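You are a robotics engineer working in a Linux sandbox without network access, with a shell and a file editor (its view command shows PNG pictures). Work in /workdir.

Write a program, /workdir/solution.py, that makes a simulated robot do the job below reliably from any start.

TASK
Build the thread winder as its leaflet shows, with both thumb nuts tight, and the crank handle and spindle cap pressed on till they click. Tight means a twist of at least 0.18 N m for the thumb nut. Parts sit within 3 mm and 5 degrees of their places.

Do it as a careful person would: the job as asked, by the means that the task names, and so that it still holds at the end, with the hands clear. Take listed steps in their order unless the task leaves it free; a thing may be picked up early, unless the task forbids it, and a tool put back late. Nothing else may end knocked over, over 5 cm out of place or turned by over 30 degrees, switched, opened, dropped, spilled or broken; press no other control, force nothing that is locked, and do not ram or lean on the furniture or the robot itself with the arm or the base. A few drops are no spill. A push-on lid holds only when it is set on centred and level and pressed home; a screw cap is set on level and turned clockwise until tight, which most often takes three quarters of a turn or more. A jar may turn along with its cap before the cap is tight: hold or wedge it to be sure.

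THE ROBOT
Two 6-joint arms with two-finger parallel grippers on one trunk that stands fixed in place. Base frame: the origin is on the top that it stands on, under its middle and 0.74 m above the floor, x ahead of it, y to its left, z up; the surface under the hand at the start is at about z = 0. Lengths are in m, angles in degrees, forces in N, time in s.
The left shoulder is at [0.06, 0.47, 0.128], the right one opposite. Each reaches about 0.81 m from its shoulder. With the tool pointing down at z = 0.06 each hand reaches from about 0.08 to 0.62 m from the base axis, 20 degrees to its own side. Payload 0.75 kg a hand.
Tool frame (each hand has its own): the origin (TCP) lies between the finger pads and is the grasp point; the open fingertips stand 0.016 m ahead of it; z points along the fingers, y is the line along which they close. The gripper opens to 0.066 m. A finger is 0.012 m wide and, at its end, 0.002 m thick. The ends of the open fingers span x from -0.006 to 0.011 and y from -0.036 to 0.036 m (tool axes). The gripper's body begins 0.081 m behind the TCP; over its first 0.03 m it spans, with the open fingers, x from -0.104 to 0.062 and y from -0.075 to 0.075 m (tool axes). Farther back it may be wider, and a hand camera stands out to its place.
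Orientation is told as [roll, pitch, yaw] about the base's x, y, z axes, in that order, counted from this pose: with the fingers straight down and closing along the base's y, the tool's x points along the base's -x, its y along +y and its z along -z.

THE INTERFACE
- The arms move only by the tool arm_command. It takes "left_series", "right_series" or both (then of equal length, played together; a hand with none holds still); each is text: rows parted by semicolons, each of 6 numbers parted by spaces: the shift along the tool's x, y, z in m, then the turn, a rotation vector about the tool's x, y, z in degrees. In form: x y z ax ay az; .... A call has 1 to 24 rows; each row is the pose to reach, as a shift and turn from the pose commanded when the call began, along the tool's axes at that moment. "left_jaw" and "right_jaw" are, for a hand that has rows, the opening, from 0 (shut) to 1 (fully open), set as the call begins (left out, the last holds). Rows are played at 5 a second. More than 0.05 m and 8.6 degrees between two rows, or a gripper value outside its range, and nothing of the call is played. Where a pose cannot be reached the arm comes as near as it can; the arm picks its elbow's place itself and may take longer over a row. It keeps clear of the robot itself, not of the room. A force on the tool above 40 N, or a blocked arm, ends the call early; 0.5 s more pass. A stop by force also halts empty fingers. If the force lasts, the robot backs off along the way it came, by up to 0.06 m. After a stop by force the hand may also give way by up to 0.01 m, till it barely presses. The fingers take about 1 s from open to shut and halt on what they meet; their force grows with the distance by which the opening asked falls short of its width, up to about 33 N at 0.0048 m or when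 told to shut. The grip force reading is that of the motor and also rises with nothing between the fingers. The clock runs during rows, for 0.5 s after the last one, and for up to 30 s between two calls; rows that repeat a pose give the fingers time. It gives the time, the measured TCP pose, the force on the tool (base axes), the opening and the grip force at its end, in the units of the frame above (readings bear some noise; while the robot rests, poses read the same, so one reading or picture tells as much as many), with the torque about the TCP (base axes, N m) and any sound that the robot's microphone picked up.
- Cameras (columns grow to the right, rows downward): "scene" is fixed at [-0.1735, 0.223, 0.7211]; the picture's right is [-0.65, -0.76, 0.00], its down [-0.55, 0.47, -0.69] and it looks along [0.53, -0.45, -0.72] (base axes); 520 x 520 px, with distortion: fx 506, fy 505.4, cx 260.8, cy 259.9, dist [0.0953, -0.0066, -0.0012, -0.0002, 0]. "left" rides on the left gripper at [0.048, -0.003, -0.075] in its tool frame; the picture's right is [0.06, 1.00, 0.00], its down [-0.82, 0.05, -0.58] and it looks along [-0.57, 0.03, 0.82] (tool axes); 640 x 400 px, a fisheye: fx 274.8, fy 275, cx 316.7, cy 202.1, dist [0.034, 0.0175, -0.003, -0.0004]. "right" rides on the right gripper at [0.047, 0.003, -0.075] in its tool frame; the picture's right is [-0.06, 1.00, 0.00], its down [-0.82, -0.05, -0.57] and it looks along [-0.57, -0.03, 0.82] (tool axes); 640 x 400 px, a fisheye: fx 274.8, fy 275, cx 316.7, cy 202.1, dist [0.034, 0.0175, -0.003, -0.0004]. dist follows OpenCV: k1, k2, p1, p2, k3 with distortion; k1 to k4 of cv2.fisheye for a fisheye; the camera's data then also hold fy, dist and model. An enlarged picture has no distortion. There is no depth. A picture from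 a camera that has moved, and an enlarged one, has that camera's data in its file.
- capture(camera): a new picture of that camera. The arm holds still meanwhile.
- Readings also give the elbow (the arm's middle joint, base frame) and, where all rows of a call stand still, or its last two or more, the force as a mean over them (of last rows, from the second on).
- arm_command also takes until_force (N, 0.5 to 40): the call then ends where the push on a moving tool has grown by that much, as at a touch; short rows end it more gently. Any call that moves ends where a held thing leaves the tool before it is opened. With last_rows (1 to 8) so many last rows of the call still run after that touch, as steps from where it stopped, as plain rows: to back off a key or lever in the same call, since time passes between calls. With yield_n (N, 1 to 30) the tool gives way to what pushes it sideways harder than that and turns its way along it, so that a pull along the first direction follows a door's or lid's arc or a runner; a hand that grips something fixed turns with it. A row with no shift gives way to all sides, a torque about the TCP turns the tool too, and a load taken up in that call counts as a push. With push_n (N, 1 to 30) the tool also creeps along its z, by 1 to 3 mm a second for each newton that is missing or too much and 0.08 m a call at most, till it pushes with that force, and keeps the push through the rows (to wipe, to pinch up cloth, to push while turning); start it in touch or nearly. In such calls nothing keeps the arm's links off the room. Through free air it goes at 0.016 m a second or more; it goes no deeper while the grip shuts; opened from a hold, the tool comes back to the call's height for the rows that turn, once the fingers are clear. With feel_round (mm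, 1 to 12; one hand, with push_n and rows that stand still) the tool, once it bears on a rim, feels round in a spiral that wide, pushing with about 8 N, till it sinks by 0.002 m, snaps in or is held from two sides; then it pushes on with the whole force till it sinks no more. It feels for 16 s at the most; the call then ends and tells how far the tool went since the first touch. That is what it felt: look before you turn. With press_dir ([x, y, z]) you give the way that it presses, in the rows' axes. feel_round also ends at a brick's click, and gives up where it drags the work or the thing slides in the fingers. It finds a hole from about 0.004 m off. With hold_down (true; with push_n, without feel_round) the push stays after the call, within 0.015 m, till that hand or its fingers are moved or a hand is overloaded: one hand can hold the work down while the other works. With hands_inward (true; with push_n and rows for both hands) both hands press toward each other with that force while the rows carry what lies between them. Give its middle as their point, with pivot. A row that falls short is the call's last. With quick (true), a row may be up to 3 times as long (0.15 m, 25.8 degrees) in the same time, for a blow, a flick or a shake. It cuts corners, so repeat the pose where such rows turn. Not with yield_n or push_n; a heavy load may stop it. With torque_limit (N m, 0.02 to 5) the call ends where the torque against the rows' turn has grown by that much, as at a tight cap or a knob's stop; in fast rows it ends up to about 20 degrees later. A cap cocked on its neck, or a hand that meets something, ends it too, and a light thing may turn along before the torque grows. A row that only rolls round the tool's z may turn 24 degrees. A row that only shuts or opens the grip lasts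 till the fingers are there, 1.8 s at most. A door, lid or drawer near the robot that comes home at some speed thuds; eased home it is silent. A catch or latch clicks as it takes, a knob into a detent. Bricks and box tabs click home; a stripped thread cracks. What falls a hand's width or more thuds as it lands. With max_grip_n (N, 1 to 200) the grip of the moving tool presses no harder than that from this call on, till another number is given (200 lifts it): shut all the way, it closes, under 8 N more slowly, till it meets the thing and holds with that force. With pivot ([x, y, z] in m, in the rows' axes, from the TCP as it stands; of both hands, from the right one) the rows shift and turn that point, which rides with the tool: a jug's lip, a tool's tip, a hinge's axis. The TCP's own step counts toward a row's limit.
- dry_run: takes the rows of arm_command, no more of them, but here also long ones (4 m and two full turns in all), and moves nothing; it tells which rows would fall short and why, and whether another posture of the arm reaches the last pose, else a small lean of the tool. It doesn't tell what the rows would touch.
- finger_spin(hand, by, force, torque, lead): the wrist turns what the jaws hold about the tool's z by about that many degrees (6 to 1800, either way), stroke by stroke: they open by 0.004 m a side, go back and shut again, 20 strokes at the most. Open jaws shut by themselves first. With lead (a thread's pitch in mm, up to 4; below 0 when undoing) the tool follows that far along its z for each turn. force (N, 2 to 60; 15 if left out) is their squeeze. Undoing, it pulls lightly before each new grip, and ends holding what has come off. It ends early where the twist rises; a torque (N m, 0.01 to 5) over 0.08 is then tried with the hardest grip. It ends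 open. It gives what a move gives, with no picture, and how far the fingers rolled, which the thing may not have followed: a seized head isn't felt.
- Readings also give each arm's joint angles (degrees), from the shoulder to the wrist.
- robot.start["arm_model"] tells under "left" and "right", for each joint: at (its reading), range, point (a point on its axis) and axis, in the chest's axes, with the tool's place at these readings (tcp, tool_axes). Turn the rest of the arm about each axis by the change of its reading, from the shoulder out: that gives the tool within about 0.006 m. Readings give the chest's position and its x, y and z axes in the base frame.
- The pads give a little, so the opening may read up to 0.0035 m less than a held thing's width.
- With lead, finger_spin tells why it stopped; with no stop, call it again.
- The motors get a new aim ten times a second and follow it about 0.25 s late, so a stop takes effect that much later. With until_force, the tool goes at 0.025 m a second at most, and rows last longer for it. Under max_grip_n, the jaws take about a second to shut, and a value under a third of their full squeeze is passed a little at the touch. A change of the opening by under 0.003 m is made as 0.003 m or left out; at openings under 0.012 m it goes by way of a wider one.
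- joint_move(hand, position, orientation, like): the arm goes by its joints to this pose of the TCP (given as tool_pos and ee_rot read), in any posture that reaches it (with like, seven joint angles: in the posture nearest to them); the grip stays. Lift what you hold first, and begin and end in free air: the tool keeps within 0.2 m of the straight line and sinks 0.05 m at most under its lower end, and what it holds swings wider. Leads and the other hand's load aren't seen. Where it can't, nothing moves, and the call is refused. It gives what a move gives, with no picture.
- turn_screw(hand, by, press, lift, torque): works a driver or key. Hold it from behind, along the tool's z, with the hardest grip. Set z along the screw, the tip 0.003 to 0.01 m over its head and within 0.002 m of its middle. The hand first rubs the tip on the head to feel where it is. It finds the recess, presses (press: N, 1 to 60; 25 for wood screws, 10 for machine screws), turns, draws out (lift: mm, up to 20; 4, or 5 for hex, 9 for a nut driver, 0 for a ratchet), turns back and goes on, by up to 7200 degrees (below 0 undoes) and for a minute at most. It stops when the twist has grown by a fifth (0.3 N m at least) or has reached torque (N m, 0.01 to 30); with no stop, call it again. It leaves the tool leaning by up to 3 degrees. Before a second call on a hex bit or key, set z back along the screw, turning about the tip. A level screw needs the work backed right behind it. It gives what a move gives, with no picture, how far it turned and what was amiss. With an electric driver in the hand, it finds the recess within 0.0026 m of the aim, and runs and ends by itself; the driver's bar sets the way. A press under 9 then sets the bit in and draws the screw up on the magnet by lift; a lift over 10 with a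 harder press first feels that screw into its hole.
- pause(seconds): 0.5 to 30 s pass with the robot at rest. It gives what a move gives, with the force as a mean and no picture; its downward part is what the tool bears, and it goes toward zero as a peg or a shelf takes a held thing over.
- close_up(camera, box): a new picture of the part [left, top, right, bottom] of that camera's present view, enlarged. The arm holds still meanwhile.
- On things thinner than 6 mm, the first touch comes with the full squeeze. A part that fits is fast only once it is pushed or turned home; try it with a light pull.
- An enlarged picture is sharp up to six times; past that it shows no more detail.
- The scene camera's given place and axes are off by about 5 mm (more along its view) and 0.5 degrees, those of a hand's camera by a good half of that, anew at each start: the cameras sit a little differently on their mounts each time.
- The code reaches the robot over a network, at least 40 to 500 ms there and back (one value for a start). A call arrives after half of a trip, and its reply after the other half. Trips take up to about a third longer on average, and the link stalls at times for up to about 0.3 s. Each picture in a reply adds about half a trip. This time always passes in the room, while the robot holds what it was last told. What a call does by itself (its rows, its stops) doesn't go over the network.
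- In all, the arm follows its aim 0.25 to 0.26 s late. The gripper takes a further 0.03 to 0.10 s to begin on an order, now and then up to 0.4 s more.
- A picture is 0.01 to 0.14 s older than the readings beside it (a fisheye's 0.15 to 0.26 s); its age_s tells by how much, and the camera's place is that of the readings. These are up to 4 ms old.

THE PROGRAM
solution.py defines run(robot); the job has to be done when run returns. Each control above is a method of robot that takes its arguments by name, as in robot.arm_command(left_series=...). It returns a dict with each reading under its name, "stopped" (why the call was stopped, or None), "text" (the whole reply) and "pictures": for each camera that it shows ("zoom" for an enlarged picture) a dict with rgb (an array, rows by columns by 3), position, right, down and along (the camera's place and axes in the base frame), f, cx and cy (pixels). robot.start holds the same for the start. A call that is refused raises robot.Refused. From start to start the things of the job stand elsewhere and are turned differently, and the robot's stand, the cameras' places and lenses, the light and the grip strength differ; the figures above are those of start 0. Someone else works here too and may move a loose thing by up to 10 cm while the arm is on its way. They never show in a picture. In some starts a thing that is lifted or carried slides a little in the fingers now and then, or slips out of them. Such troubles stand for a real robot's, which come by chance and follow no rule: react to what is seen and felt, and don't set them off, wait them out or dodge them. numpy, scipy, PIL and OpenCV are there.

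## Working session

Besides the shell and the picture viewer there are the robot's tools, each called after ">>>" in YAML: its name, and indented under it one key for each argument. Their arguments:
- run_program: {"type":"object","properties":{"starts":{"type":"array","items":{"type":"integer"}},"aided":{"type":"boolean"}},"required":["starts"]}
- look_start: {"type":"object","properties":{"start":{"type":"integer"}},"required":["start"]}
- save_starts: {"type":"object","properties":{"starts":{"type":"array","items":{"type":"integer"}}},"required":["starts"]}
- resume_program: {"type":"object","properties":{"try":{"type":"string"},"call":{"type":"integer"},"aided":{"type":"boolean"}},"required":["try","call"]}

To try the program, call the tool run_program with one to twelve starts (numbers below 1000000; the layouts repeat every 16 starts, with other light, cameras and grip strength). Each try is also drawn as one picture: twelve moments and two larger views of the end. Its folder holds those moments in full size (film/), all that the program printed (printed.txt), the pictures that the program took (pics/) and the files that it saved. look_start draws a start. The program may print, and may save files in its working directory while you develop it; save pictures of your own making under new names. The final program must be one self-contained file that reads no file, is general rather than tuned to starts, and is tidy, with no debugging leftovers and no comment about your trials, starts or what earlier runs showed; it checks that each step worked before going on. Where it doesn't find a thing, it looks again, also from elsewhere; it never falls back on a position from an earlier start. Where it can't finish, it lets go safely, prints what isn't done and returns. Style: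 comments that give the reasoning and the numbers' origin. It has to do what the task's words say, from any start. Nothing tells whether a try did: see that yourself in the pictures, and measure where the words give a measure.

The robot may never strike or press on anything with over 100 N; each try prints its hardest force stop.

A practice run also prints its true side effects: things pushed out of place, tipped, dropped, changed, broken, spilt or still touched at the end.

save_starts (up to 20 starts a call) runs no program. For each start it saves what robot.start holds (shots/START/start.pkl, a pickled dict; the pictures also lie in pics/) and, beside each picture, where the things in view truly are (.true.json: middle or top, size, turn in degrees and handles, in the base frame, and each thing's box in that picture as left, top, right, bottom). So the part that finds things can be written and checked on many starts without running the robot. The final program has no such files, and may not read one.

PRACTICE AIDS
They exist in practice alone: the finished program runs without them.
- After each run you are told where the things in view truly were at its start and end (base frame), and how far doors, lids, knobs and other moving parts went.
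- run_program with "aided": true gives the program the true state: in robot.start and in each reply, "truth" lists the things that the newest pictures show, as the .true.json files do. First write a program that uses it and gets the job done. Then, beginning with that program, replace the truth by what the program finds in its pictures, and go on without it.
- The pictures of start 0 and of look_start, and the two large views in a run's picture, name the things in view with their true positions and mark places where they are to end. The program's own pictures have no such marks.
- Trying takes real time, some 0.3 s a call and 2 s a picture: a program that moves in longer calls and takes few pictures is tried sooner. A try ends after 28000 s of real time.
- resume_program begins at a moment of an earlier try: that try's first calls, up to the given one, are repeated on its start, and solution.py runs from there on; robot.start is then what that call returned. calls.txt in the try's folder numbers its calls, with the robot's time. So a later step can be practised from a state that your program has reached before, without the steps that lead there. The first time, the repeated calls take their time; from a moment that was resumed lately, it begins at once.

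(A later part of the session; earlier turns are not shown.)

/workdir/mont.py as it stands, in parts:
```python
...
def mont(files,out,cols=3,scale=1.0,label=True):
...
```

```bash
cd /workdir; ls; ls dev runs; wc -l dev/*.py; cat dev/geo.py
```

```text
dev
mont.py
pics
runs
shots
solution.py
start0
dev:
__pycache__
calib.pkl
fitarm.py
geo.py
kin.py
lib0.py
models0.py
util.py

runs:
002_start1
003_start1
004_start2
005_start5
006_start5
007_start5
008_start0
008_start2
008_start5
008_start7
009_start2
009_start3
009_start5
009_start6
010_start2
010_start3
010_start5
010_start6
   50 dev/fitarm.py
  220 dev/geo.py
   20 dev/kin.py
   29 dev/lib0.py
   28 dev/models0.py
   38 dev/util.py
  385 total
import numpy as np, cv2
from scipy.spatial import ConvexHull
from scipy.spatial.transform import Rotation
MM=0.001
def frame(R=np.eye(3),p=(0,0,0)):
    T=np.eye(4);T[:3,:3]=R;T[:3,3]=p;return T
def inv(T): return frame(T[:3,:3].T,-T[:3,:3].T@T[:3,3])
def rot(v): return Rotation.from_rotvec(v).as_matrix()
def rotvec(R): return Rotation.from_matrix(R).as_rotvec()
def twist(v): return frame(rot(v[3:]),v[:3])
def apply(T,X): return np.asarray(X)@T[:3,:3].T+T[:3,3]
def flat(x,y,z=0,yaw=0): return frame(rot([0,0,yaw]),(x,y,z))
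def unit(v): return v/np.linalg.norm(v,axis=-1,keepdims=True)
class View:
    def __init__(s,pic):
        s.rgb=pic['rgb']; s.model=pic.get('model','pinhole'); s.f=pic['f']; s.focal=np.array([pic['f'],pic.get('fy',pic['f'])])
        s.centre=np.array([pic['cx'],pic['cy']]); s.dist=pic.get('dist')
        u,_,vt=np.linalg.svd(np.c_[pic['right'],pic['down'],pic['along']])
        s.pose=frame(u@vt,pic['position']); s.size=np.array(s.rgb.shape[1::-1])
    def pixels(s,X):
        if s.model=='fisheye':
            r=np.hypot(X[...,0],X[...,1])+1e-12;t=np.arctan2(r,X[...,2]);k=s.dist;t2=t*t
            xy=X[...,:2]*(t*(1+t2*(k[0]+t2*(k[1]+t2*(k[2]+t2*k[3]))))/r)[...,None]
        else:
            xy=X[...,:2]/np.maximum(X[...,2:],1e-3)
            if s.model=='radial':
                k=s.dist;x,y=xy[...,0],xy[...,1];r2=np.minimum(x*x+y*y,1);g=1+r2*(k[0]+r2*(k[1]+r2*k[4]))
                xy=np.stack([x*g+2*k[2]*x*y+k[3]*(r2+2*x*x),y*g+2*k[3]*x*y+k[2]*(r2+2*y*y)],-1)
        return xy*s.focal+s.centre+OFF
    def project(s,X): return s.pixels(apply(inv(s.pose),X))
    def rays(s,uv):
        xy=(np.asarray(uv,float)-s.centre-OFF)/s.focal
        if s.model=='fisheye':
            d=np.linalg.norm(xy,axis=-1,keepdims=True)+1e-12;t=d.copy();k=s.dist
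            for _ in range(8): t2=t*t;t=d/(1+t2*(k[0]+t2*(k[1]+t2*(k[2]+t2*k[3]))))
            return np.concatenate([xy/d*np.sin(t),np.cos(t)],-1)
        X=np.concatenate([xy,np.ones_like(xy[...,:1])],-1)
        if s.model=='radial':
            for _ in range(6): X[...,:2]+=(uv-s.pixels(X))/s.focal
        return unit(X)
    def on_plane(s,uv,z,pose=None):
        P=s.pose if pose is None else pose
        d=s.rays(uv)@P[:3,:3].T
        return P[:3,3]+d*((z-P[2,3])/d[...,2])[...,None]
OFF=0.0

def hull(points):
    e=ConvexHull(np.asarray(points,float)).equations
    return e[np.unique(e.round(6),axis=0,return_index=True)[1]]
def ring(n): a=np.arange(n)*2*np.pi/n; return np.c_[np.cos(a),np.sin(a)]
def drum(x,y,r,z0,z1):
    n=ring(12)
    return np.r_[np.c_[n,np.zeros(12),-(n@[x,y])-r*0.985],[[0,0,1,-z1],[0,0,-1,z0]]]
def moved(h,T):
    n=h[:,:3]@T[:3,:3].T
    return np.c_[n,h[:,3]-n@T[:3,3]]
def blocked(P,eye,h,margin):
    "whether the sight line from P to the eye crosses the convex solid h, grown by margin"
    a=P@h[:,:3].T+h[:,3]-margin; b=h[:,:3]@eye+h[:,3]-margin
    with np.errstate(divide='ignore',invalid='ignore'): t=a/(a-b)
    out=(a>0)&(b>0)
    enter=np.where((a>0)&(b<=0),t,0).max(1); leave=np.where((a<=0)&(b>0),t,1).min(1)
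    return ~out.any(1)&(enter<leave)
class Shape:
    "sizes in mm"
    def __init__(s): s.creases=[];s.barrels=[];s.solids=[];s.ribs=[]
    def crease(s,P,T,na,nb,w=1.0):
        n=len(P); s.creases.append(np.c_[P*MM,np.broadcast_to(T,(n,3)),np.broadcast_to(na,(n,3)),np.broadcast_to(nb,(n,3)),np.full(n,len(s.solids)),np.full(n,w)])
    def lathe(s,profile,x=0,y=0,skip=(),n=None,w=1.0,side=1.0):
        "profile runs from the foot up the outside and in over the top"
        p=np.array(profile,float); d=unit(np.diff(p,axis=0)); nrm=np.c_[d[:,1],-d[:,0]]
        nrm=np.r_[[[0,-1]],nrm,[[0,1] if p[-1,1]>=p[-2,1] else [-1,0]]]
        for i,(r,z) in enumerate(p):
            if i in skip: continue
            c=ring(n or 40); k=len(c)
            s.crease(np.c_[c*r+[x,y],np.full(k,z)],np.c_[-c[:,1],c[:,0],np.zeros(k)],*[np.c_[c*m[0],np.full(k,m[1])] for m in nrm[i:i+2]],w=w)
        for a,b in zip(p[:-1],p[1:]):
            if b[1]-a[1]>1.9 and side: s.barrels.append((np.array([x,y])*MM,a*MM,b*MM,len(s.solids),side))
        s.solids.append(drum(x*MM,y*MM,p[:,0].max()*MM,p[:,1].min()*MM,p[:,1].max()*MM))
        return s
    def line(s,a,b,na,nb,n,w=1.0):
        a,b=np.array(a,float),np.array(b,float);t=(np.arange(n)+0.5)/n
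        s.crease(a+t[:,None]*(b-a),unit(b-a),na,nb,w)
    def solid(s,corners): s.solids.append(hull(np.array(corners,float)*MM));return s
    def rib(s,a,b,r,normal,n,w=1.0):
        "outline of a rounded edge of radius r with its axis from a to b"
        a,b=np.array(a,float),np.array(b,float);t=(np.arange(n)+0.5)/n
        s.ribs.append(((a+t[:,None]*(b-a))*MM,unit(b-a),r*MM,unit(np.array(normal,float)),len(s.solids),w))
    def edges(s,eye,others=(),margin=0.7*MM,keep=None):
        "visible edge points, tangents and weights for an eye in the shape's frame"
        out=[]
        if s.creases:
            c=np.concatenate(s.creases);v=unit(eye-c[:,:3])
            fa,fb=(v*c[:,6:9]).sum(1),(v*c[:,9:12]).sum(1)
            out.append(np.c_[c[:,:6],c[:,12:],np.maximum(fa,fb)>0.03])
        for xy,a,b,own,w in s.barrels:
            e=eye[:2]-xy;D=np.linalg.norm(e);slope=(b[0]-a[0])/(b[1]-a[1])
            c=(a[0]+slope*(eye[2]-a[1]))/max(D,1e-6)
            n=int(np.clip((b[1]-a[1])/(1.5*MM),3,16));t=((np.arange(n)+0.5)/n)[:,None]
            for sg in (-1,1):
                ang=np.arctan2(e[1],e[0])+sg*np.arccos(np.clip(c,-1,1));u=np.array([np.cos(ang),np.sin(ang)])
                A,B=np.r_[xy+u*a[0],a[1]],np.r_[xy+u*b[0],b[1]]
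                out.append(np.c_[A+t*(B-A),np.tile(np.r_[unit(B-A),own,w,abs(c)<0.9],(n,1))])
        for P,T,r,nrm,own,w in s.ribs:
            m=unit(np.cross(T,eye-P));m*=np.sign(m@nrm)[:,None]
            out.append(np.c_[P+r*m,np.tile(np.r_[T,own,w],(len(P),1)),m@nrm>0.7071])
        e=np.concatenate(out);ok=e[:,8]>0 if keep is None else keep
        if keep is None:
            for k,h in enumerate(s.solids):
                i=np.flatnonzero(ok&(e[:,6]!=k));ok[i[blocked(e[i,:3],eye,h,-0.1*MM)]]=False
            for h in others:
                i=np.flatnonzero(ok);ok[i[blocked(e[i,:3],eye,h,margin)]]=False
        s.kept=ok
        e=e[ok];return e[:,:3],e[:,3:6],e[:,7]

def smooth(view,sigma):
    c=view.__dict__.setdefault('cache',{})
    if sigma not in c: c[sigma]=cv2.GaussianBlur(np.sqrt(view.rgb.astype(np.float32)+12)*22,(0,0),sigma)
    return c[sigma]
def sample(img,uv):
    sh=uv.shape[:-1];m=uv.reshape(-1,sh[-1],2).astype(np.float32)
    return cv2.remap(img,m,None,cv2.INTER_LINEAR,borderMode=cv2.BORDER_REPLICATE).reshape(sh+img.shape[2:])
def inside(view,uv,pad=3):
    ok=((uv>pad)&(uv<view.size-1-pad)).all(-1)
    if view.model=='fisheye': ok&=np.linalg.norm((uv-view.centre)/view.focal,axis=-1)<1.1
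    return ok
def outline(view,shape,T,others=(),margin=0.7*MM):
    "T: shape in the read frame; others: solids in the read frame"
    Ti=inv(T);C=inv(view.pose)@T
    P,Tn,w=shape.edges(apply(Ti,view.pose[:3,3]),[moved(h,Ti) for h in others],margin)
    X=apply(C,P);uv=view.pixels(X);t=view.pixels(apply(C,P+Tn*1e-4))-uv
    ok=inside(view,uv)&(X[:,2]>0.005)
    t=unit(t[ok]+1e-12)
    return P[ok],uv[ok],np.c_[t[:,1],-t[:,0]],w[ok],ok
def jacobian(view,T,P,pivot):
    "pixel motion per unit twist about the pivot, in the shape's axes"
    C=inv(view.pose)@T;uv=view.pixels(apply(C,P));E=np.eye(3);h=1e-5
    D=[np.broadcast_to(e,P.shape) for e in E]+[np.cross(e,P-pivot) for e in E]
    return np.stack([(view.pixels(apply(C,P+h*d))-uv)/h for d in D],-1)
def ridge(view,uv,n,reach):
    "edge strength along each normal, at half-pixel steps"
    s=np.arange(-reach-1,reach+1.01,0.5);t=np.c_[-n[:,1],n[:,0]];img=smooth(view,0.7)
    base=uv[:,None]+s[None,:,None]*n[:,None]
    prof=sum(sample(img,base+k*t[:,None]) for k in (-1.2,0,1.2))/3
    g=np.linalg.norm(prof[:,2:]-prof[:,:-2],axis=-1)
    return s[1:-1],g
def nearest_edge(view,uv,n,reach,floor=2.0):
    s,g=ridge(view,uv,n,reach)
    m=g[:,1:-1];peak=(m>=g[:,:-2])&(m>g[:,2:])&(m>floor)
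    score=np.where(peak,m/(m+8)*np.exp(-0.5*(s[1:-1]/(0.5*reach))**2),0)
    k=score.argmax(1);i=np.arange(len(k));a,b,c=g[i,k],g[i,k+1],g[i,k+2]
    off=s[k+1]+0.25*(a-c)/np.minimum(a-2*b+c,-1e-6)
    ok=score[i,k]>0
    return np.where(ok,off,0),np.where(ok,b/(b+8),0)
def about(pivot,v): return frame(p=pivot)@twist(v)@frame(p=-np.asarray(pivot))
def refine(shape,T,views,sigma,others=(),pivot=(0,0,0),reaches=(8,5,3,2,2),prior=None):
    sigma=np.maximum(np.asarray(sigma,float),1e-7);pivot=np.asarray(pivot,float);T0=T if prior is None else prior
    for reach in reaches:
        A,b,w=[],[],[]
        for v in views:
            P,uv,n,ww,_=outline(v,shape,T,others)
            if len(P)==0: continue
            d,c=nearest_edge(v,uv,n,reach)
            A.append(np.einsum('ni,nij->nj',n,jacobian(v,T,P,pivot)));b.append(d);w.append(np.c_[ww,c])
        if not A: return T,0,None
        A,b,w=np.concatenate(A),np.concatenate(b),np.concatenate(w)
        D=frame(p=-pivot)@inv(T0)@T@frame(p=pivot);e=np.r_[D[:3,3],rotvec(D[:3,:3])]
        x=np.zeros(6)
        for it in range(5):
            k=w.prod(1)/(1+((b-A@x)/(0.25*reach))**2)/(0.5*reach)**2
            H=A.T@(A*k[:,None])+np.diag(sigma**-2);x=np.linalg.solve(H,A.T@(k*b)-e/sigma**2)
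        T=T@about(pivot,x)
    good=(np.abs(b-A@x)<0.8)&(w[:,1]>0.25)
    return T,(good*w[:,0]).sum()/w[:,0].sum(),np.linalg.inv(H)
def tensor(view,sigma):
    c=view.__dict__.setdefault('cache',{})
    if ('t',sigma) not in c:
        img=smooth(view,0.8 if sigma<2 else 1.2);gx=cv2.Sobel(img,-1,1,0,scale=1/8);gy=cv2.Sobel(img,-1,0,1,scale=1/8)
        xx,yy,xy=(gx*gx).sum(2),(gy*gy).sum(2),(gx*gy).sum(2);m=xx+yy
        t=np.dstack([xx-yy,2*xy,m])/(m+30)[...,None]
        c['t',sigma]=cv2.GaussianBlur(t,(0,0),sigma)*sigma**0.7
    return c['t',sigma]
def search(shape,T,views,sigma,others=(),pivot=(0,0,0),finest=1.5,count=600,seed=0):
    "annealed random search for the pose whose edges lie best on the picture's"
    sigma=np.asarray(sigma,float);pivot=np.asarray(pivot,float);rng=np.random.default_rng(seed)
    data=[]
    for v in views:
        P,uv,n,w,_=outline(v,shape,T,others)
        if len(P)<8: continue
        i=rng.permutation(len(P))[:220];P,n,w=P[i],n[i],w[i]
        data.append((v,P,n,w,inv(v.pose)@T))
    if not data: return T,0
    px=np.max([np.sqrt((np.einsum('ni,nij->nj',n,jacobian(v,T,P,pivot))**2).mean(0)) for v,P,n,w,C in data],0)
    def score(x,blur):
        R=Rotation.from_rotvec(x[:,3:]).as_matrix();tot=0
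        for v,P,n,w,C in data:
            X=((P-pivot)@(C[:3,:3]@R).transpose(0,2,1))+(apply(C,x[:,:3]+pivot))[:,None]
            t=sample(tensor(v,blur),v.pixels(X))
            tot=tot+(t[...,0]*(n[:,0]**2-n[:,1]**2)+t[...,1]*2*n[:,0]*n[:,1]+0.3*t[...,2])@w
        return tot/sum(d[3].sum() for d in data)*np.exp(-0.02*((x/np.maximum(sigma,1e-9))**2).sum(1))
    blur=finest
    while blur<np.linalg.norm(px*sigma)/6 and blur<12: blur*=2
    x=np.r_[np.zeros((1,6)),rng.normal(size=(3*count,6))*sigma]
    while True:
        for rep in range(2):
            sc=score(x,blur);o=np.argsort(-sc)[:count//15];best=x[o]
            step=np.minimum(blur*(0.8 if rep==0 else 0.4)/(px+1e-9),sigma*0.4)
            x=np.repeat(best,15,0)+rng.normal(size=(len(best)*15,6))*step;x[::15]=best
        if blur<=finest: break
        blur/=2
    return T@about(pivot,best[0]),sc[o[0]]
def draw(view,items,scale=1):
    img=cv2.resize(view.rgb,None,fx=scale,fy=scale,interpolation=cv2.INTER_CUBIC)
    for it in items:
        P,uv,n,w,_=outline(view,*it)
        if len(P)==0: continue
        d,c=nearest_edge(view,uv,n,2)
        for u,dd,cc in zip(uv,d,c):
            cv2.circle(img,tuple(int(v) for v in ((u+0.5)*scale-0.5)*16),12,(0,255,0) if abs(dd)<0.8 and cc>0.25 else (255,0,255),-1,cv2.LINE_AA,4)
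    return img
```

```bash
cd /workdir; cat dev/util.py dev/lib0.py dev/models0.py dev/kin.py; cat solution.py
```

```text
import sys,json,pickle,glob; sys.path.insert(0,'/workdir/dev'); sys.path.insert(0,'/workdir')
from geo import *
from PIL import Image
from mont import mont
np.set_printoptions(suppress=True,linewidth=200,precision=3)
R0=np.diag([-1.,1,-1])
def rpy2R(r): return Rotation.from_euler('xyz',r,degrees=True).as_matrix()@R0
def tool(r,side='right'): return frame(rpy2R(r[side+'_ee_rot']),r[side+'_tool_pos'])
def loadpic(f):
    j=json.load(open(f[:-4]+'.json'));j['rgb']=np.array(Image.open(f).convert('RGB'));return j
def vec(T): return np.r_[T[:3,3]*1000,np.degrees(rotvec(T[:3,:3]))]
def bundle(make,g,free,obs,reach,sig_pose,prior_sd=1.0,verbose=True):
    """obs: dicts with views,T,others,(arg). One Gauss-Newton round over shape params and poses."""
    nf=len(free);S=np.zeros((nf,nf));rhs=np.zeros(nf);store=[];res=[];cache={}
    for o in obs:
        arg=o.get('arg',())
        if arg not in cache: cache[arg]=(make(g,*arg),[make({**g,k:g[k]+1e-3},*arg) for k in free])
        sh,var=cache[arg];A=[];b=[];w=[]
        for v in o['views']:
            P,uv,n,ww,ok=outline(v,sh,o['T'],o.get('others',()))
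            if len(P)==0: continue
            d,c=nearest_edge(v,uv,n,reach);eye=apply(inv(o['T']),v.pose[:3,3]);C=inv(v.pose)@o['T']
            cols=[]
            for s2 in var:
                try: cols.append(((v.pixels(apply(C,s2.edges(eye,keep=sh.kept)[0][ok]))-uv)*n).sum(1)/1e-3)
                except IndexError: cols.append(np.zeros(len(P)))
            A.append(np.c_[np.einsum('ni,nij->nj',n,jacobian(v,o['T'],P,np.zeros(3))),np.array(cols).T]);b.append(d);w.append(ww*c/(1+(d/(0.3*reach))**2));res.append(d[c>0.25])
        if not A: store.append(None);continue
        A,b,w=map(np.concatenate,(A,b,w));H=A.T@(A*w[:,None]);r=A.T@(w*b)
        sp=np.maximum(np.array(o.get('sig',sig_pose),float),1e-8);H[:6,:6]+=np.diag(sp**-2)
        if 'T0' in o: D=inv(o['T0'])@o['T'];r[:6]-=np.r_[D[:3,3],rotvec(D[:3,:3])]/sp**2
        Hi=np.linalg.inv(H[:6,:6]);S+=H[6:,6:]-H[6:,:6]@Hi@H[:6,6:];rhs+=r[6:]-H[6:,:6]@Hi@r[:6];store.append((Hi,H[:6,6:],r[:6]))
    x=np.linalg.solve(S+np.eye(nf)/prior_sd**2,rhs)
    for k,d in zip(free,x): g[k]=float(g[k]+d)
    for o,st in zip(obs,store):
        if st: o['T']=o['T']@twist(st[0]@(st[2]-st[1]@x))
    res=np.concatenate(res)
    if verbose: print('reach',reach,'n',len(res),'med',np.median(abs(res)).round(3),'step',abs(x).max().round(3))
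import numpy as np, pickle, time
from scipy.spatial.transform import Rotation as Rot
LOG=open("log.txt","a")
R0=np.diag([-1.,1,-1])
def rpy2R(r): return Rot.from_euler('xyz',r,degrees=True).as_matrix()@R0
def R2rpy(R): return Rot.from_matrix(R@R0).as_euler('xyz',degrees=True)
class Arm:
    def __init__(s,robot,side):
        s.r=robot;s.side=side;s.last=robot.start
        s.cp,s.cR=s.pose(); s.log=[]
    def pose(s): return np.array(s.last[s.side+'_tool_pos']),rpy2R(s.last[s.side+'_ee_rot'])
    def note(s,tag):
        l=s.last;d=s.side
        print(file=LOG,flush=True,*(tag,'t',l['time_s'],'cmd',s.cp.round(4),R2rpy(s.cR).round(1),'err',((np.array(l[d+'_tool_pos'])-s.cp)*1000).round(1),(np.array(l[d+'_ee_rot'])-R2rpy(s.cR)).round(1),'F',l[d+'_contact_force'],'gap',l[d+'_finger_gap'],l[d+'_grasp_force'],l["stopped"]))
    def jm(s,p,rpy):
        s.last=s.r.joint_move(hand=s.side,position=list(map(float,p)),orientation=list(map(float,rpy)))
        s.cp=np.array(p,float);s.cR=rpy2R(rpy);s.note('jm');return s.last
    def go(s,p,rpy=None,jaw=None,step=0.03,hold=0,**kw):
        R=s.cR if rpy is None else rpy2R(rpy)
        d=s.cR.T@(np.array(p)-s.cp); w=Rot.from_matrix(s.cR.T@R).as_rotvec(degrees=True)
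        n=max(1,int(np.ceil(max(np.linalg.norm(d)/step,np.linalg.norm(w)/8))))
        rows=[np.r_[d,w]*min(1,(i+1)/n) for i in range(n+hold)]
        a={s.side+'_series':'; '.join(' '.join('%.5f'%v for v in r) for r in rows)}
        if jaw is not None:a[s.side+'_jaw']=jaw
        s.last=s.r.arm_command(**a,**kw);s.cp=np.array(p,float);s.cR=R;s.note('go');return s.last
def sproj(p,X):
    d=np.array(X)-p['position']; x=d@p['right']/(d@p['along']); y=d@p['down']/(d@p['along'])
    r2=x*x+y*y;k=p['dist'];s=1+k[0]*r2+k[1]*r2*r2
    return p['cx']+p['f']*x*s,p['cy']+p['fy']*y*s
from geo import *
BASE=dict(top=16.,thick=9.,rr=1.5,L=155.,W=59.85,xa=-137.1,xb=58.0,xr=-82.8,xw=-22.27,xg=20.18,y0=0.35,wr=8.8,wh=1.8,pr=4.,pz=32.,pc=1.18,sz=52.25,sr=2.94,sc=0.94,
  gx=90.65,gy=-41.72,gz=30.1,gr=3.0,gc=1.0,dx=132.85,dy=-35.68,dz=42.05,dr=3.0,dc=1.0,ox=125.2,oy=30.9,oz=65.5,orr=4.03,oc=1.0)
def base(g):
    g=type('G',(),g);s=Shape();t=g.top;r=g.rr;L=g.L-r;W=g.W-r
    for z,up in ((t-r,1),(t-g.thick+r,-1)):
        for sg in (-1,1):
            s.rib((-L,sg*W,z),(L,sg*W,z),r,(0,sg,up),70);s.rib((sg*L,-W,z),(sg*L,W,z),r,(sg,0,up),30)
    s.solid([(a*(g.L-1),b*(g.W-1),z) for a in(-1,1) for b in (-1,1) for z in (t-g.thick+1,t-.5)])
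    def pin(x,y,r,z0,z,c,side=0.5): s.lathe([(r,z0),(r,z-c),(r-c,z)],x,y,skip=(0,),n=24,side=side)
    for x in (g.xr,g.xw,g.xg):
        s.lathe([(g.wr,t),(g.wr,t+g.wh)],x,g.y0,side=0);pin(x,g.y0,g.pr,t+g.wh,g.pz,g.pc)
    for x in (g.xa,g.xb): pin(x,g.y0,g.sr,t,g.sz,g.sc)
    pin(g.gx,g.gy,g.gr,t,g.gz,g.gc);pin(g.dx,g.dy,g.dr,t,g.dz,g.dc);pin(g.ox,g.oy,g.orr,t,g.oz,g.oc)
    return s
FING=dict(zt=16.,x1=10.5,x0=0.5,a=0.196,b=0.363,s=0.102,t=0.452,e=1.64,g0=-0.05)
def fingers(g,gap):
    g=type('G',(),g);s=Shape();h=gap*500+g.g0
    for sg in (-1,1):
        def c(back,near,outer): return np.array([g.x1+g.a*back if near else g.x0-g.b*back,sg*(h+(g.e+g.t*back if outer else g.s*back)),g.zt-back])
        s.line(c(0,0,0),c(0,1,0),(0,-sg,0),(0,0,1),14)
        s.line(c(0,1,0),c(0,1,1),(1,0,0),(0,0,1),3)
        s.line(c(1,0,0),c(40,0,0),(0,-sg,0),(-1,0,0),25)
        s.line(c(1,1,1),c(35,1,1),(1,0,0.3),(0,sg,0),25)
        s.line(c(1,1,0),c(40,1,0),(1,0,0.3),(0,-sg,0),25,w=0.5)
        s.solid([c(b,n,o) for b in (0,55) for n in (0,1) for o in (0,1)])
        s.solid([(x,sg*(h+y),z) for x in (-25,31) for y in (2,22) for z in (-44,-80)])
    return s
from geo import *
# joints: waist, shoulder, elbow, forearm roll, wrist pitch, wrist roll
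def joints_of(r,side='right'): return np.radians(np.array(r[side+'_joint angles'])[[0,1,3,4,5,6]])
class Kin:
    def __init__(s,st,side='right'):
        m=st['arm_model'][side];i=[0,1,3,4,5,6]
        s.q0=np.radians(np.array(m['at'])[i]);s.ax=unit(np.array(m['axis'])[i]);s.pt=np.array(m['point'])[i]+[0,0,0.128]
        u,_,vt=np.linalg.svd(np.array(m['tool_axes']).T);s.T0=frame(u@vt,np.array(m['tcp'])+[0,0,0.128])
    def fk(s,q,full=False):
        T=np.eye(4);ax=[];pt=[];Ts=[]
        for a,p,d in zip(s.ax,s.pt,q-s.q0):
            ax.append(T[:3,:3]@a);pt.append(apply(T,p));R=rot(a*d);T=T@frame(R,p-R@p);Ts.append(T)
        T=T@s.T0
        return (T,np.array(ax),np.array(pt)) if full else T
    def jac(s,q):
        T,ax,pt=s.fk(q,True);return T,np.r_[np.cross(ax,T[:3,3]-pt).T,ax.T]
    def ik(s,G,q):
        for _ in range(8):
            T,J=s.jac(q);e=np.r_[G[:3,3]-T[:3,3],rotvec(G[:3,:3]@T[:3,:3].T)];q=q+np.linalg.solve(J.T@J+1e-8*np.eye(6),J.T@e)
        return q
import sys; sys.path.insert(0,'/workdir/dev')
from lib0 import *
def run(robot):
    a=Arm(robot,'right'); out=[]; parts=[]; fing=[]
    B=np.array([t for t in robot.start['truth'] if t['name']=='winder base'][0]['centre']);B[2]=0.015
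    rng=np.random.default_rng(int(B[0]*1000))
    l=Arm(robot,'left'); l.jm([0.3,0.5,0.3],[0,0,0]); a.jm([0.35,-0.33,0.32],[0,0,0])
    p=robot.start['pictures']['scene']
    for t in robot.start['truth']:
        if t['name']=='winder base': continue
        offs=[0] if t['name']!='bridge plate' else [-0.07,0.07]
        for o in offs:
            u,v=sproj(p,np.array(t['centre'])+[0,o,0])
            if 44<u<476 and 44<v<476:
                parts.append((t,robot.close_up(camera='scene',box=[int(u-43),int(v-43),int(u+44),int(v+44)])['pictures']['zoom']))
    a.jm([B[0],B[1],0.2],[0,0,0])
    for j in (1,0.7,0.4,0.2,0):
        r=a.go(a.cp,jaw=j,hold=8)
        fing.append((r,robot.close_up(camera='right',box=[190,90,450,350])['pictures']['zoom']))
    a.go(a.cp,jaw=1,hold=4)
    n=0
    while n<60:
        X=np.array([rng.uniform(0.13,0.45),rng.uniform(-0.48,0.03),rng.uniform(0.13,0.24)])
        if n<20: X=np.array([B[0]+rng.uniform(-.04,.04),B[1]+rng.uniform(-.12,.12),rng.uniform(0.1,0.16)])
        if not 0.19<np.hypot(X[0]-0.06,X[1]+0.47)<0.56: continue
        rpy=[rng.uniform(-25,25),rng.uniform(-25,25),rng.uniform(-110,170)]
        if n%2==0 or n<20: rpy[0]=rpy[1]=0
        R=rpy2R(rpy); c=X+R@[0.047,0,-0.075]; d=R.T@(B-c); d/=np.linalg.norm(d)
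        if n>=20 and not(-0.55<d[0]<-0.0 and abs(d[1])<0.4 and d[2]>0): continue
        if n<20 and not(-0.5<d[0]<0.0): continue
        dd=rng.normal(size=3)*0.012
        if n%3==0: dd=np.array([0,0,0.03])
        r0=np.array(rpy)+[0,0,rng.choice([-6,6])]
        try: a.jm(X+dd,r0)
        except robot.Refused as e: continue
        r0=a.last
        r=a.go(X,rpy,hold=3)
        z=[robot.capture(camera='right')]
        out.append(dict(cp=a.cp,cR=a.cR,r=r,z=z,r0=r0));n+=1
    pickle.dump((robot.start,out,parts,fing),open('out.pkl','wb'))
```

```bash
cd /workdir; cat dev/fitarm.py; cat mont.py; cat shots/5/pics/*scene.true.json | python3 -c "
import json,sys
for t in json.load(sys.stdin): print(t)
" 2>/dev/null || cat shots/5/pics/*scene.true.json | head -50; ls runs/004_start2/pics
```

```text
exec(open('/workdir/dev/util.py').read())
from kin import *
res=pickle.load(open('/workdir/dev/calib.pkl','rb'))
def grav(K,q):
    T,ax,pt=K.fk(q,True);g=np.array([0,0,-1.])
    hand=apply(T,[-0.01,0,-0.11]);tau=np.zeros(6)
    for m,X,n in ((0.8,(pt[1]+pt[2])/2+(pt[2]-pt[1])*0.2,2),(0.7,pt[3],3),(0.85,hand,6)):
        for j in range(n): tau[j]+=ax[j]@np.cross(X-pt[j],g*m*9.81)
    return tau
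def prep(d):
    K=Kin(d['st']);L=[l for l in d['L'] if l['q']>0.62];out=[]
    for l in L:
        Tt=l['pose']@inv(d['M']);q=K.ik(Tt,joints_of(l['r']));T,J=K.jac(q)
        true=d['B']@inv(l['T'])@Tt      # true tool pose if the mount were exact
        e=np.r_[true[:3,3]-Tt[:3,3],rotvec(true[:3,:3]@Tt[:3,:3].T)]
        R=np.kron(np.eye(2),d['B'][:3,:3]);cov=R@l['cov']@R.T
        out.append(dict(q=q,J=J,T=Tt,e=e,cov=cov,g=grav(K,q),s=np.tanh((q-joints_of(l['r0']))/0.005),qc=K.ik(frame(l['cR'],l['cp']),q),l=l))
    return K,out
def skew(v): return np.array([[0,-v[2],v[1]],[v[2],0,-v[0]],[-v[1],v[0],0]])
def solve(O,feats,B):
    A=[];W=[]
    for o in O:
        R=o['T'][:3,:3];p=o['T'][:3,3]-B[:3,3]
        cols=[np.kron(np.eye(2),R),np.r_[np.c_[np.eye(3),-skew(p)],np.c_[np.zeros((3,3)),np.eye(3)]]]
        sig=[.002,.002,.002,.004,.004,.004,.0004,.0004,.0005,.0003,.0003,.006]
        for f,sg in feats: c=f(o);cols.append(c);sig+=[sg]*c.shape[1]
        A.append(np.concatenate(cols,1));W.append(np.linalg.cholesky(np.linalg.inv(o['cov']*2+np.diag([.0002]*3+[.0007]*3)**2)).T)
    A=np.array(A);W=np.array(W);e=np.array([o['e'] for o in O]);w=np.ones(len(O))
    for it in range(6):
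        AA=((W@A)*w[:,None,None]).reshape(-1,A.shape[2]);b=((W@e[...,None])[...,0]*w[:,None]).ravel()
        x=np.linalg.solve(AA.T@AA+np.diag(np.array(sig)**-2.),AA.T@b);r=e-A@x;m=np.linalg.norm((W@r[...,None])[...,0],axis=1);w=1/np.sqrt(1+(m/np.median(m)/2)**2)
    return x,r,np.median(m)
U=np.r_[[1000]*3,[57.3]*3]
OFFS=(lambda o:o['J'],0.05)
GRAV=(lambda o:o['J']*o['g'],0.03)
BACK=(lambda o:o['J']*o['s'],0.02)
GAIN=(lambda o:o['J']*(o['q']-[.8,0,1.9,0,1.3,.8]),0.03)
SIN=(lambda o:np.c_[o['J']*np.sin(o['q']),o['J']*np.cos(o['q'])],0.03)
SGN=(lambda o:o['J']*np.tanh(o['g']/0.05),0.03)
WORLD=(lambda o:np.eye(6),0.05)
TOOL=(lambda o:np.kron(np.eye(2),o['T'][:3,:3]),0.05)
LAG=(lambda o:o['J']*(o['qc']-o['q']),1)
if __name__=='__main__':
  P={s:prep(d) for s,d in res.items()}
  for name in ['OFFS','WORLD','OFFS,WORLD','OFFS,TOOL','OFFS,GRAV','OFFS,GRAV,TOOL','OFFS,GRAV,TOOL,BACK','OFFS,GRAV,TOOL,SGN','OFFS,GRAV,TOOL,GAIN','OFFS,GRAV,TOOL,SIN','OFFS,GRAV,TOOL,LAG','OFFS,GRAV,TOOL,WORLD']:
    print('==',name)
    for s,(K,O) in P.items():
        x,r,m=solve(O,eval('['+name+']'),res[s]['B']);print(s,round(m,2),np.median(abs(r),0)*1.48*U)
  for s,(K,O) in P.items():
    print(s);print(np.array([np.r_[o['T'][:3,3],np.degrees(o['q']).round(),o['e']*U] for o in O[:20:2]]).round(2))
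import sys
from PIL import Image, ImageDraw
def mont(files,out,cols=3,scale=1.0,label=True):
    ims=[Image.open(f).convert('RGB') if isinstance(f,str) else Image.fromarray(f) for f in files]
    ims=[i.resize((int(i.width*scale),int(i.height*scale)),Image.LANCZOS) for i in ims]
    w=max(i.width for i in ims);h=max(i.height for i in ims)
    rows=(len(ims)+cols-1)//cols
    W=Image.new('RGB',(w*cols,h*rows))
    for k,i in enumerate(ims):
        if label and isinstance(files[k],str): ImageDraw.Draw(i).text((3,3),files[k].split('/')[-1],fill=(255,0,255))
        W.paste(i,(w*(k%cols),h*(k//cols)))
    W.save(out)
if __name__=='__main__':
    mont(sys.argv[4:],sys.argv[1],int(sys.argv[2]),float(sys.argv[3]))
time_s
things
000_left.json
000_left.png
000_right.json
000_right.png
000_scene.json
000_scene.png
001_zoom.json
001_zoom.png
002_zoom.json
002_zoom.png
003_zoom.json
003_zoom.png
004_zoom.json
004_zoom.png
005_zoom.json
005_zoom.png
006_zoom.json
006_zoom.png
007_zoom.json
007_zoom.png
008_zoom.json
008_zoom.png
009_zoom.json
009_zoom.png
010_zoom.json
010_zoom.png
011_zoom.json
011_zoom.png
012_zoom.json
012_zoom.png
```

View /workdir/start0/pics/000_scene.png

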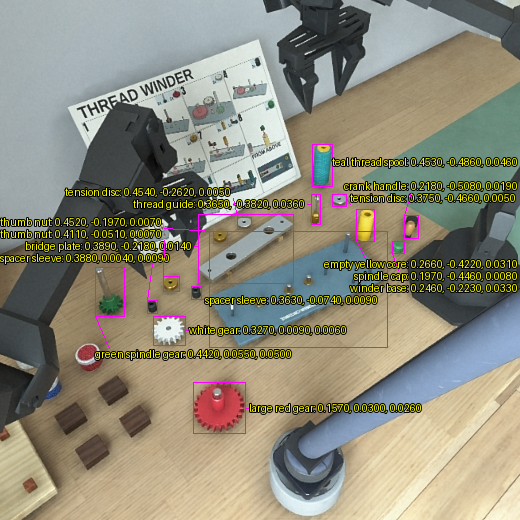

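```bash
cd /workdir; python3 mont.py /tmp/leaf.png 4 0.75 runs/004_start2/pics/0{01,02,03,04,05,06,07,08,09,10,11,12}_zoom.png; python3 - <<'E'
import pickle,json
exec(open('/workdir/dev/util.py').read())
st,out,parts,fing=pickle.load(open('runs/010_start5/out.pkl','rb'))
for t,p in parts: print(t, p['f'], p['position'])
mont([p['rgb'] for t,p in parts],'/tmp/parts.png',cols=4,scale=0.9)
E
```

```text
{'name': 'large red gear', 'centre': [0.231, 0.021, 0.026], 'size': [0.077, 0.077, 0.052], 'yaw': -97.0, 'tilt': 0, 'foot_top_z': [0.0, 0.052]} 3656.3 [ 0.116 -0.958  0.436]
{'name': 'white gear', 'centre': [0.389, -0.024, 0.006], 'size': [0.052, 0.052, 0.012], 'yaw': -114.0, 'tilt': 0, 'foot_top_z': [0.0, 0.012]} 3652.9 [ 0.116 -0.958  0.436]
{'name': 'green spindle gear', 'centre': [0.373, 0.077, 0.05], 'size': [0.041, 0.041, 0.099], 'yaw': -86.0, 'tilt': 0, 'foot_top_z': [0.0, 0.099]} 3656.3 [ 0.116 -0.958  0.436]
{'name': 'bridge plate', 'centre': [0.371, -0.196, 0.014], 'size': [0.218, 0.042, 0.008], 'yaw': -92.0, 'tilt': 0, 'foot_top_z': [0.01, 0.018]} 3659.6 [ 0.116 -0.958  0.436]
{'name': 'bridge plate', 'centre': [0.371, -0.196, 0.014], 'size': [0.218, 0.042, 0.008], 'yaw': -92.0, 'tilt': 0, 'foot_top_z': [0.01, 0.018]} 3656.3 [ 0.116 -0.958  0.436]
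{'name': 'spacer sleeve', 'centre': [0.461, -0.011, 0.009], 'size': [0.016, 0.016, 0.017], 'yaw': -93.0, 'tilt': 0, 'foot_top_z': [0.0, 0.017]} 3652.9 [ 0.116 -0.958  0.436]
{'name': 'spacer sleeve', 'centre': [0.323, 0.022, 0.009], 'size': [0.016, 0.016, 0.017], 'yaw': -103.0, 'tilt': 0, 'foot_top_z': [0.0, 0.017]} 3652.9 [ 0.116 -0.958  0.436]
{'name': 'empty yellow core', 'centre': [0.255, -0.452, 0.031], 'size': [0.027, 0.027, 0.062], 'yaw': -92.0, 'tilt': 0, 'foot_top_z': [0.0, 0.062]} 3666.3 [ 0.116 -0.958  0.436]
{'name': 'thread guide', 'centre': [0.353, -0.374, 0.036], 'size': [0.018, 0.018, 0.072], 'yaw': -102.0, 'tilt': 0, 'foot_top_z': [0.0, 0.072]} 3666.3 [ 0.116 -0.958  0.436]
{'name': 'tension disc', 'centre': [0.44, -0.289, 0.005], 'size': [0.03, 0.03, 0.009], 'yaw': -81.0, 'tilt': 0, 'foot_top_z': [0.0, 0.009]} 3663.0 [ 0.116 -0.958  0.436]
{'name': 'tension disc', 'centre': [0.383, -0.458, 0.005], 'size': [0.03, 0.03, 0.009], 'yaw': -112.0, 'tilt': 0, 'foot_top_z': [0.0, 0.009]} 3683.3 [ 0.116 -0.958  0.436]
{'name': 'teal thread spool', 'centre': [0.41, -0.403, 0.046], 'size': [0.037, 0.037, 0.092], 'yaw': -94.0, 'tilt': 0, 'foot_top_z': [0.0, 0.092]} 3669.7 [ 0.116 -0.958  0.436]
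{'name': 'thumb nut', 'centre': [0.459, -0.131, 0.007], 'size': [0.027, 0.027, 0.013], 'yaw': 92.0, 'tilt': 0, 'foot_top_z': [0.0, 0.013]} 3652.9 [ 0.116 -0.958  0.436]
{'name': 'thumb nut', 'centre': [0.448, -0.219, 0.007], 'size': [0.027, 0.027, 0.013], 'yaw': 93.0, 'tilt': 0, 'foot_top_z': [0.0, 0.013]} 3656.3 [ 0.116 -0.958  0.436]
{'name': 'crank handle', 'centre': [0.186, -0.486, 0.019], 'size': [0.061, 0.024, 0.038], 'yaw': -117.0, 'tilt': 0, 'foot_top_z': [0.0, 0.038]} 3683.3 [ 0.116 -0.958  0.436]
{'name': 'spindle cap', 'centre': [0.299, -0.507, 0.008], 'size': [0.022, 0.022, 0.015], 'yaw': 79.0, 'tilt': 0, 'foot_top_z': [0.0, 0.015]} 3679.8 [ 0.116 -0.958  0.436]
```

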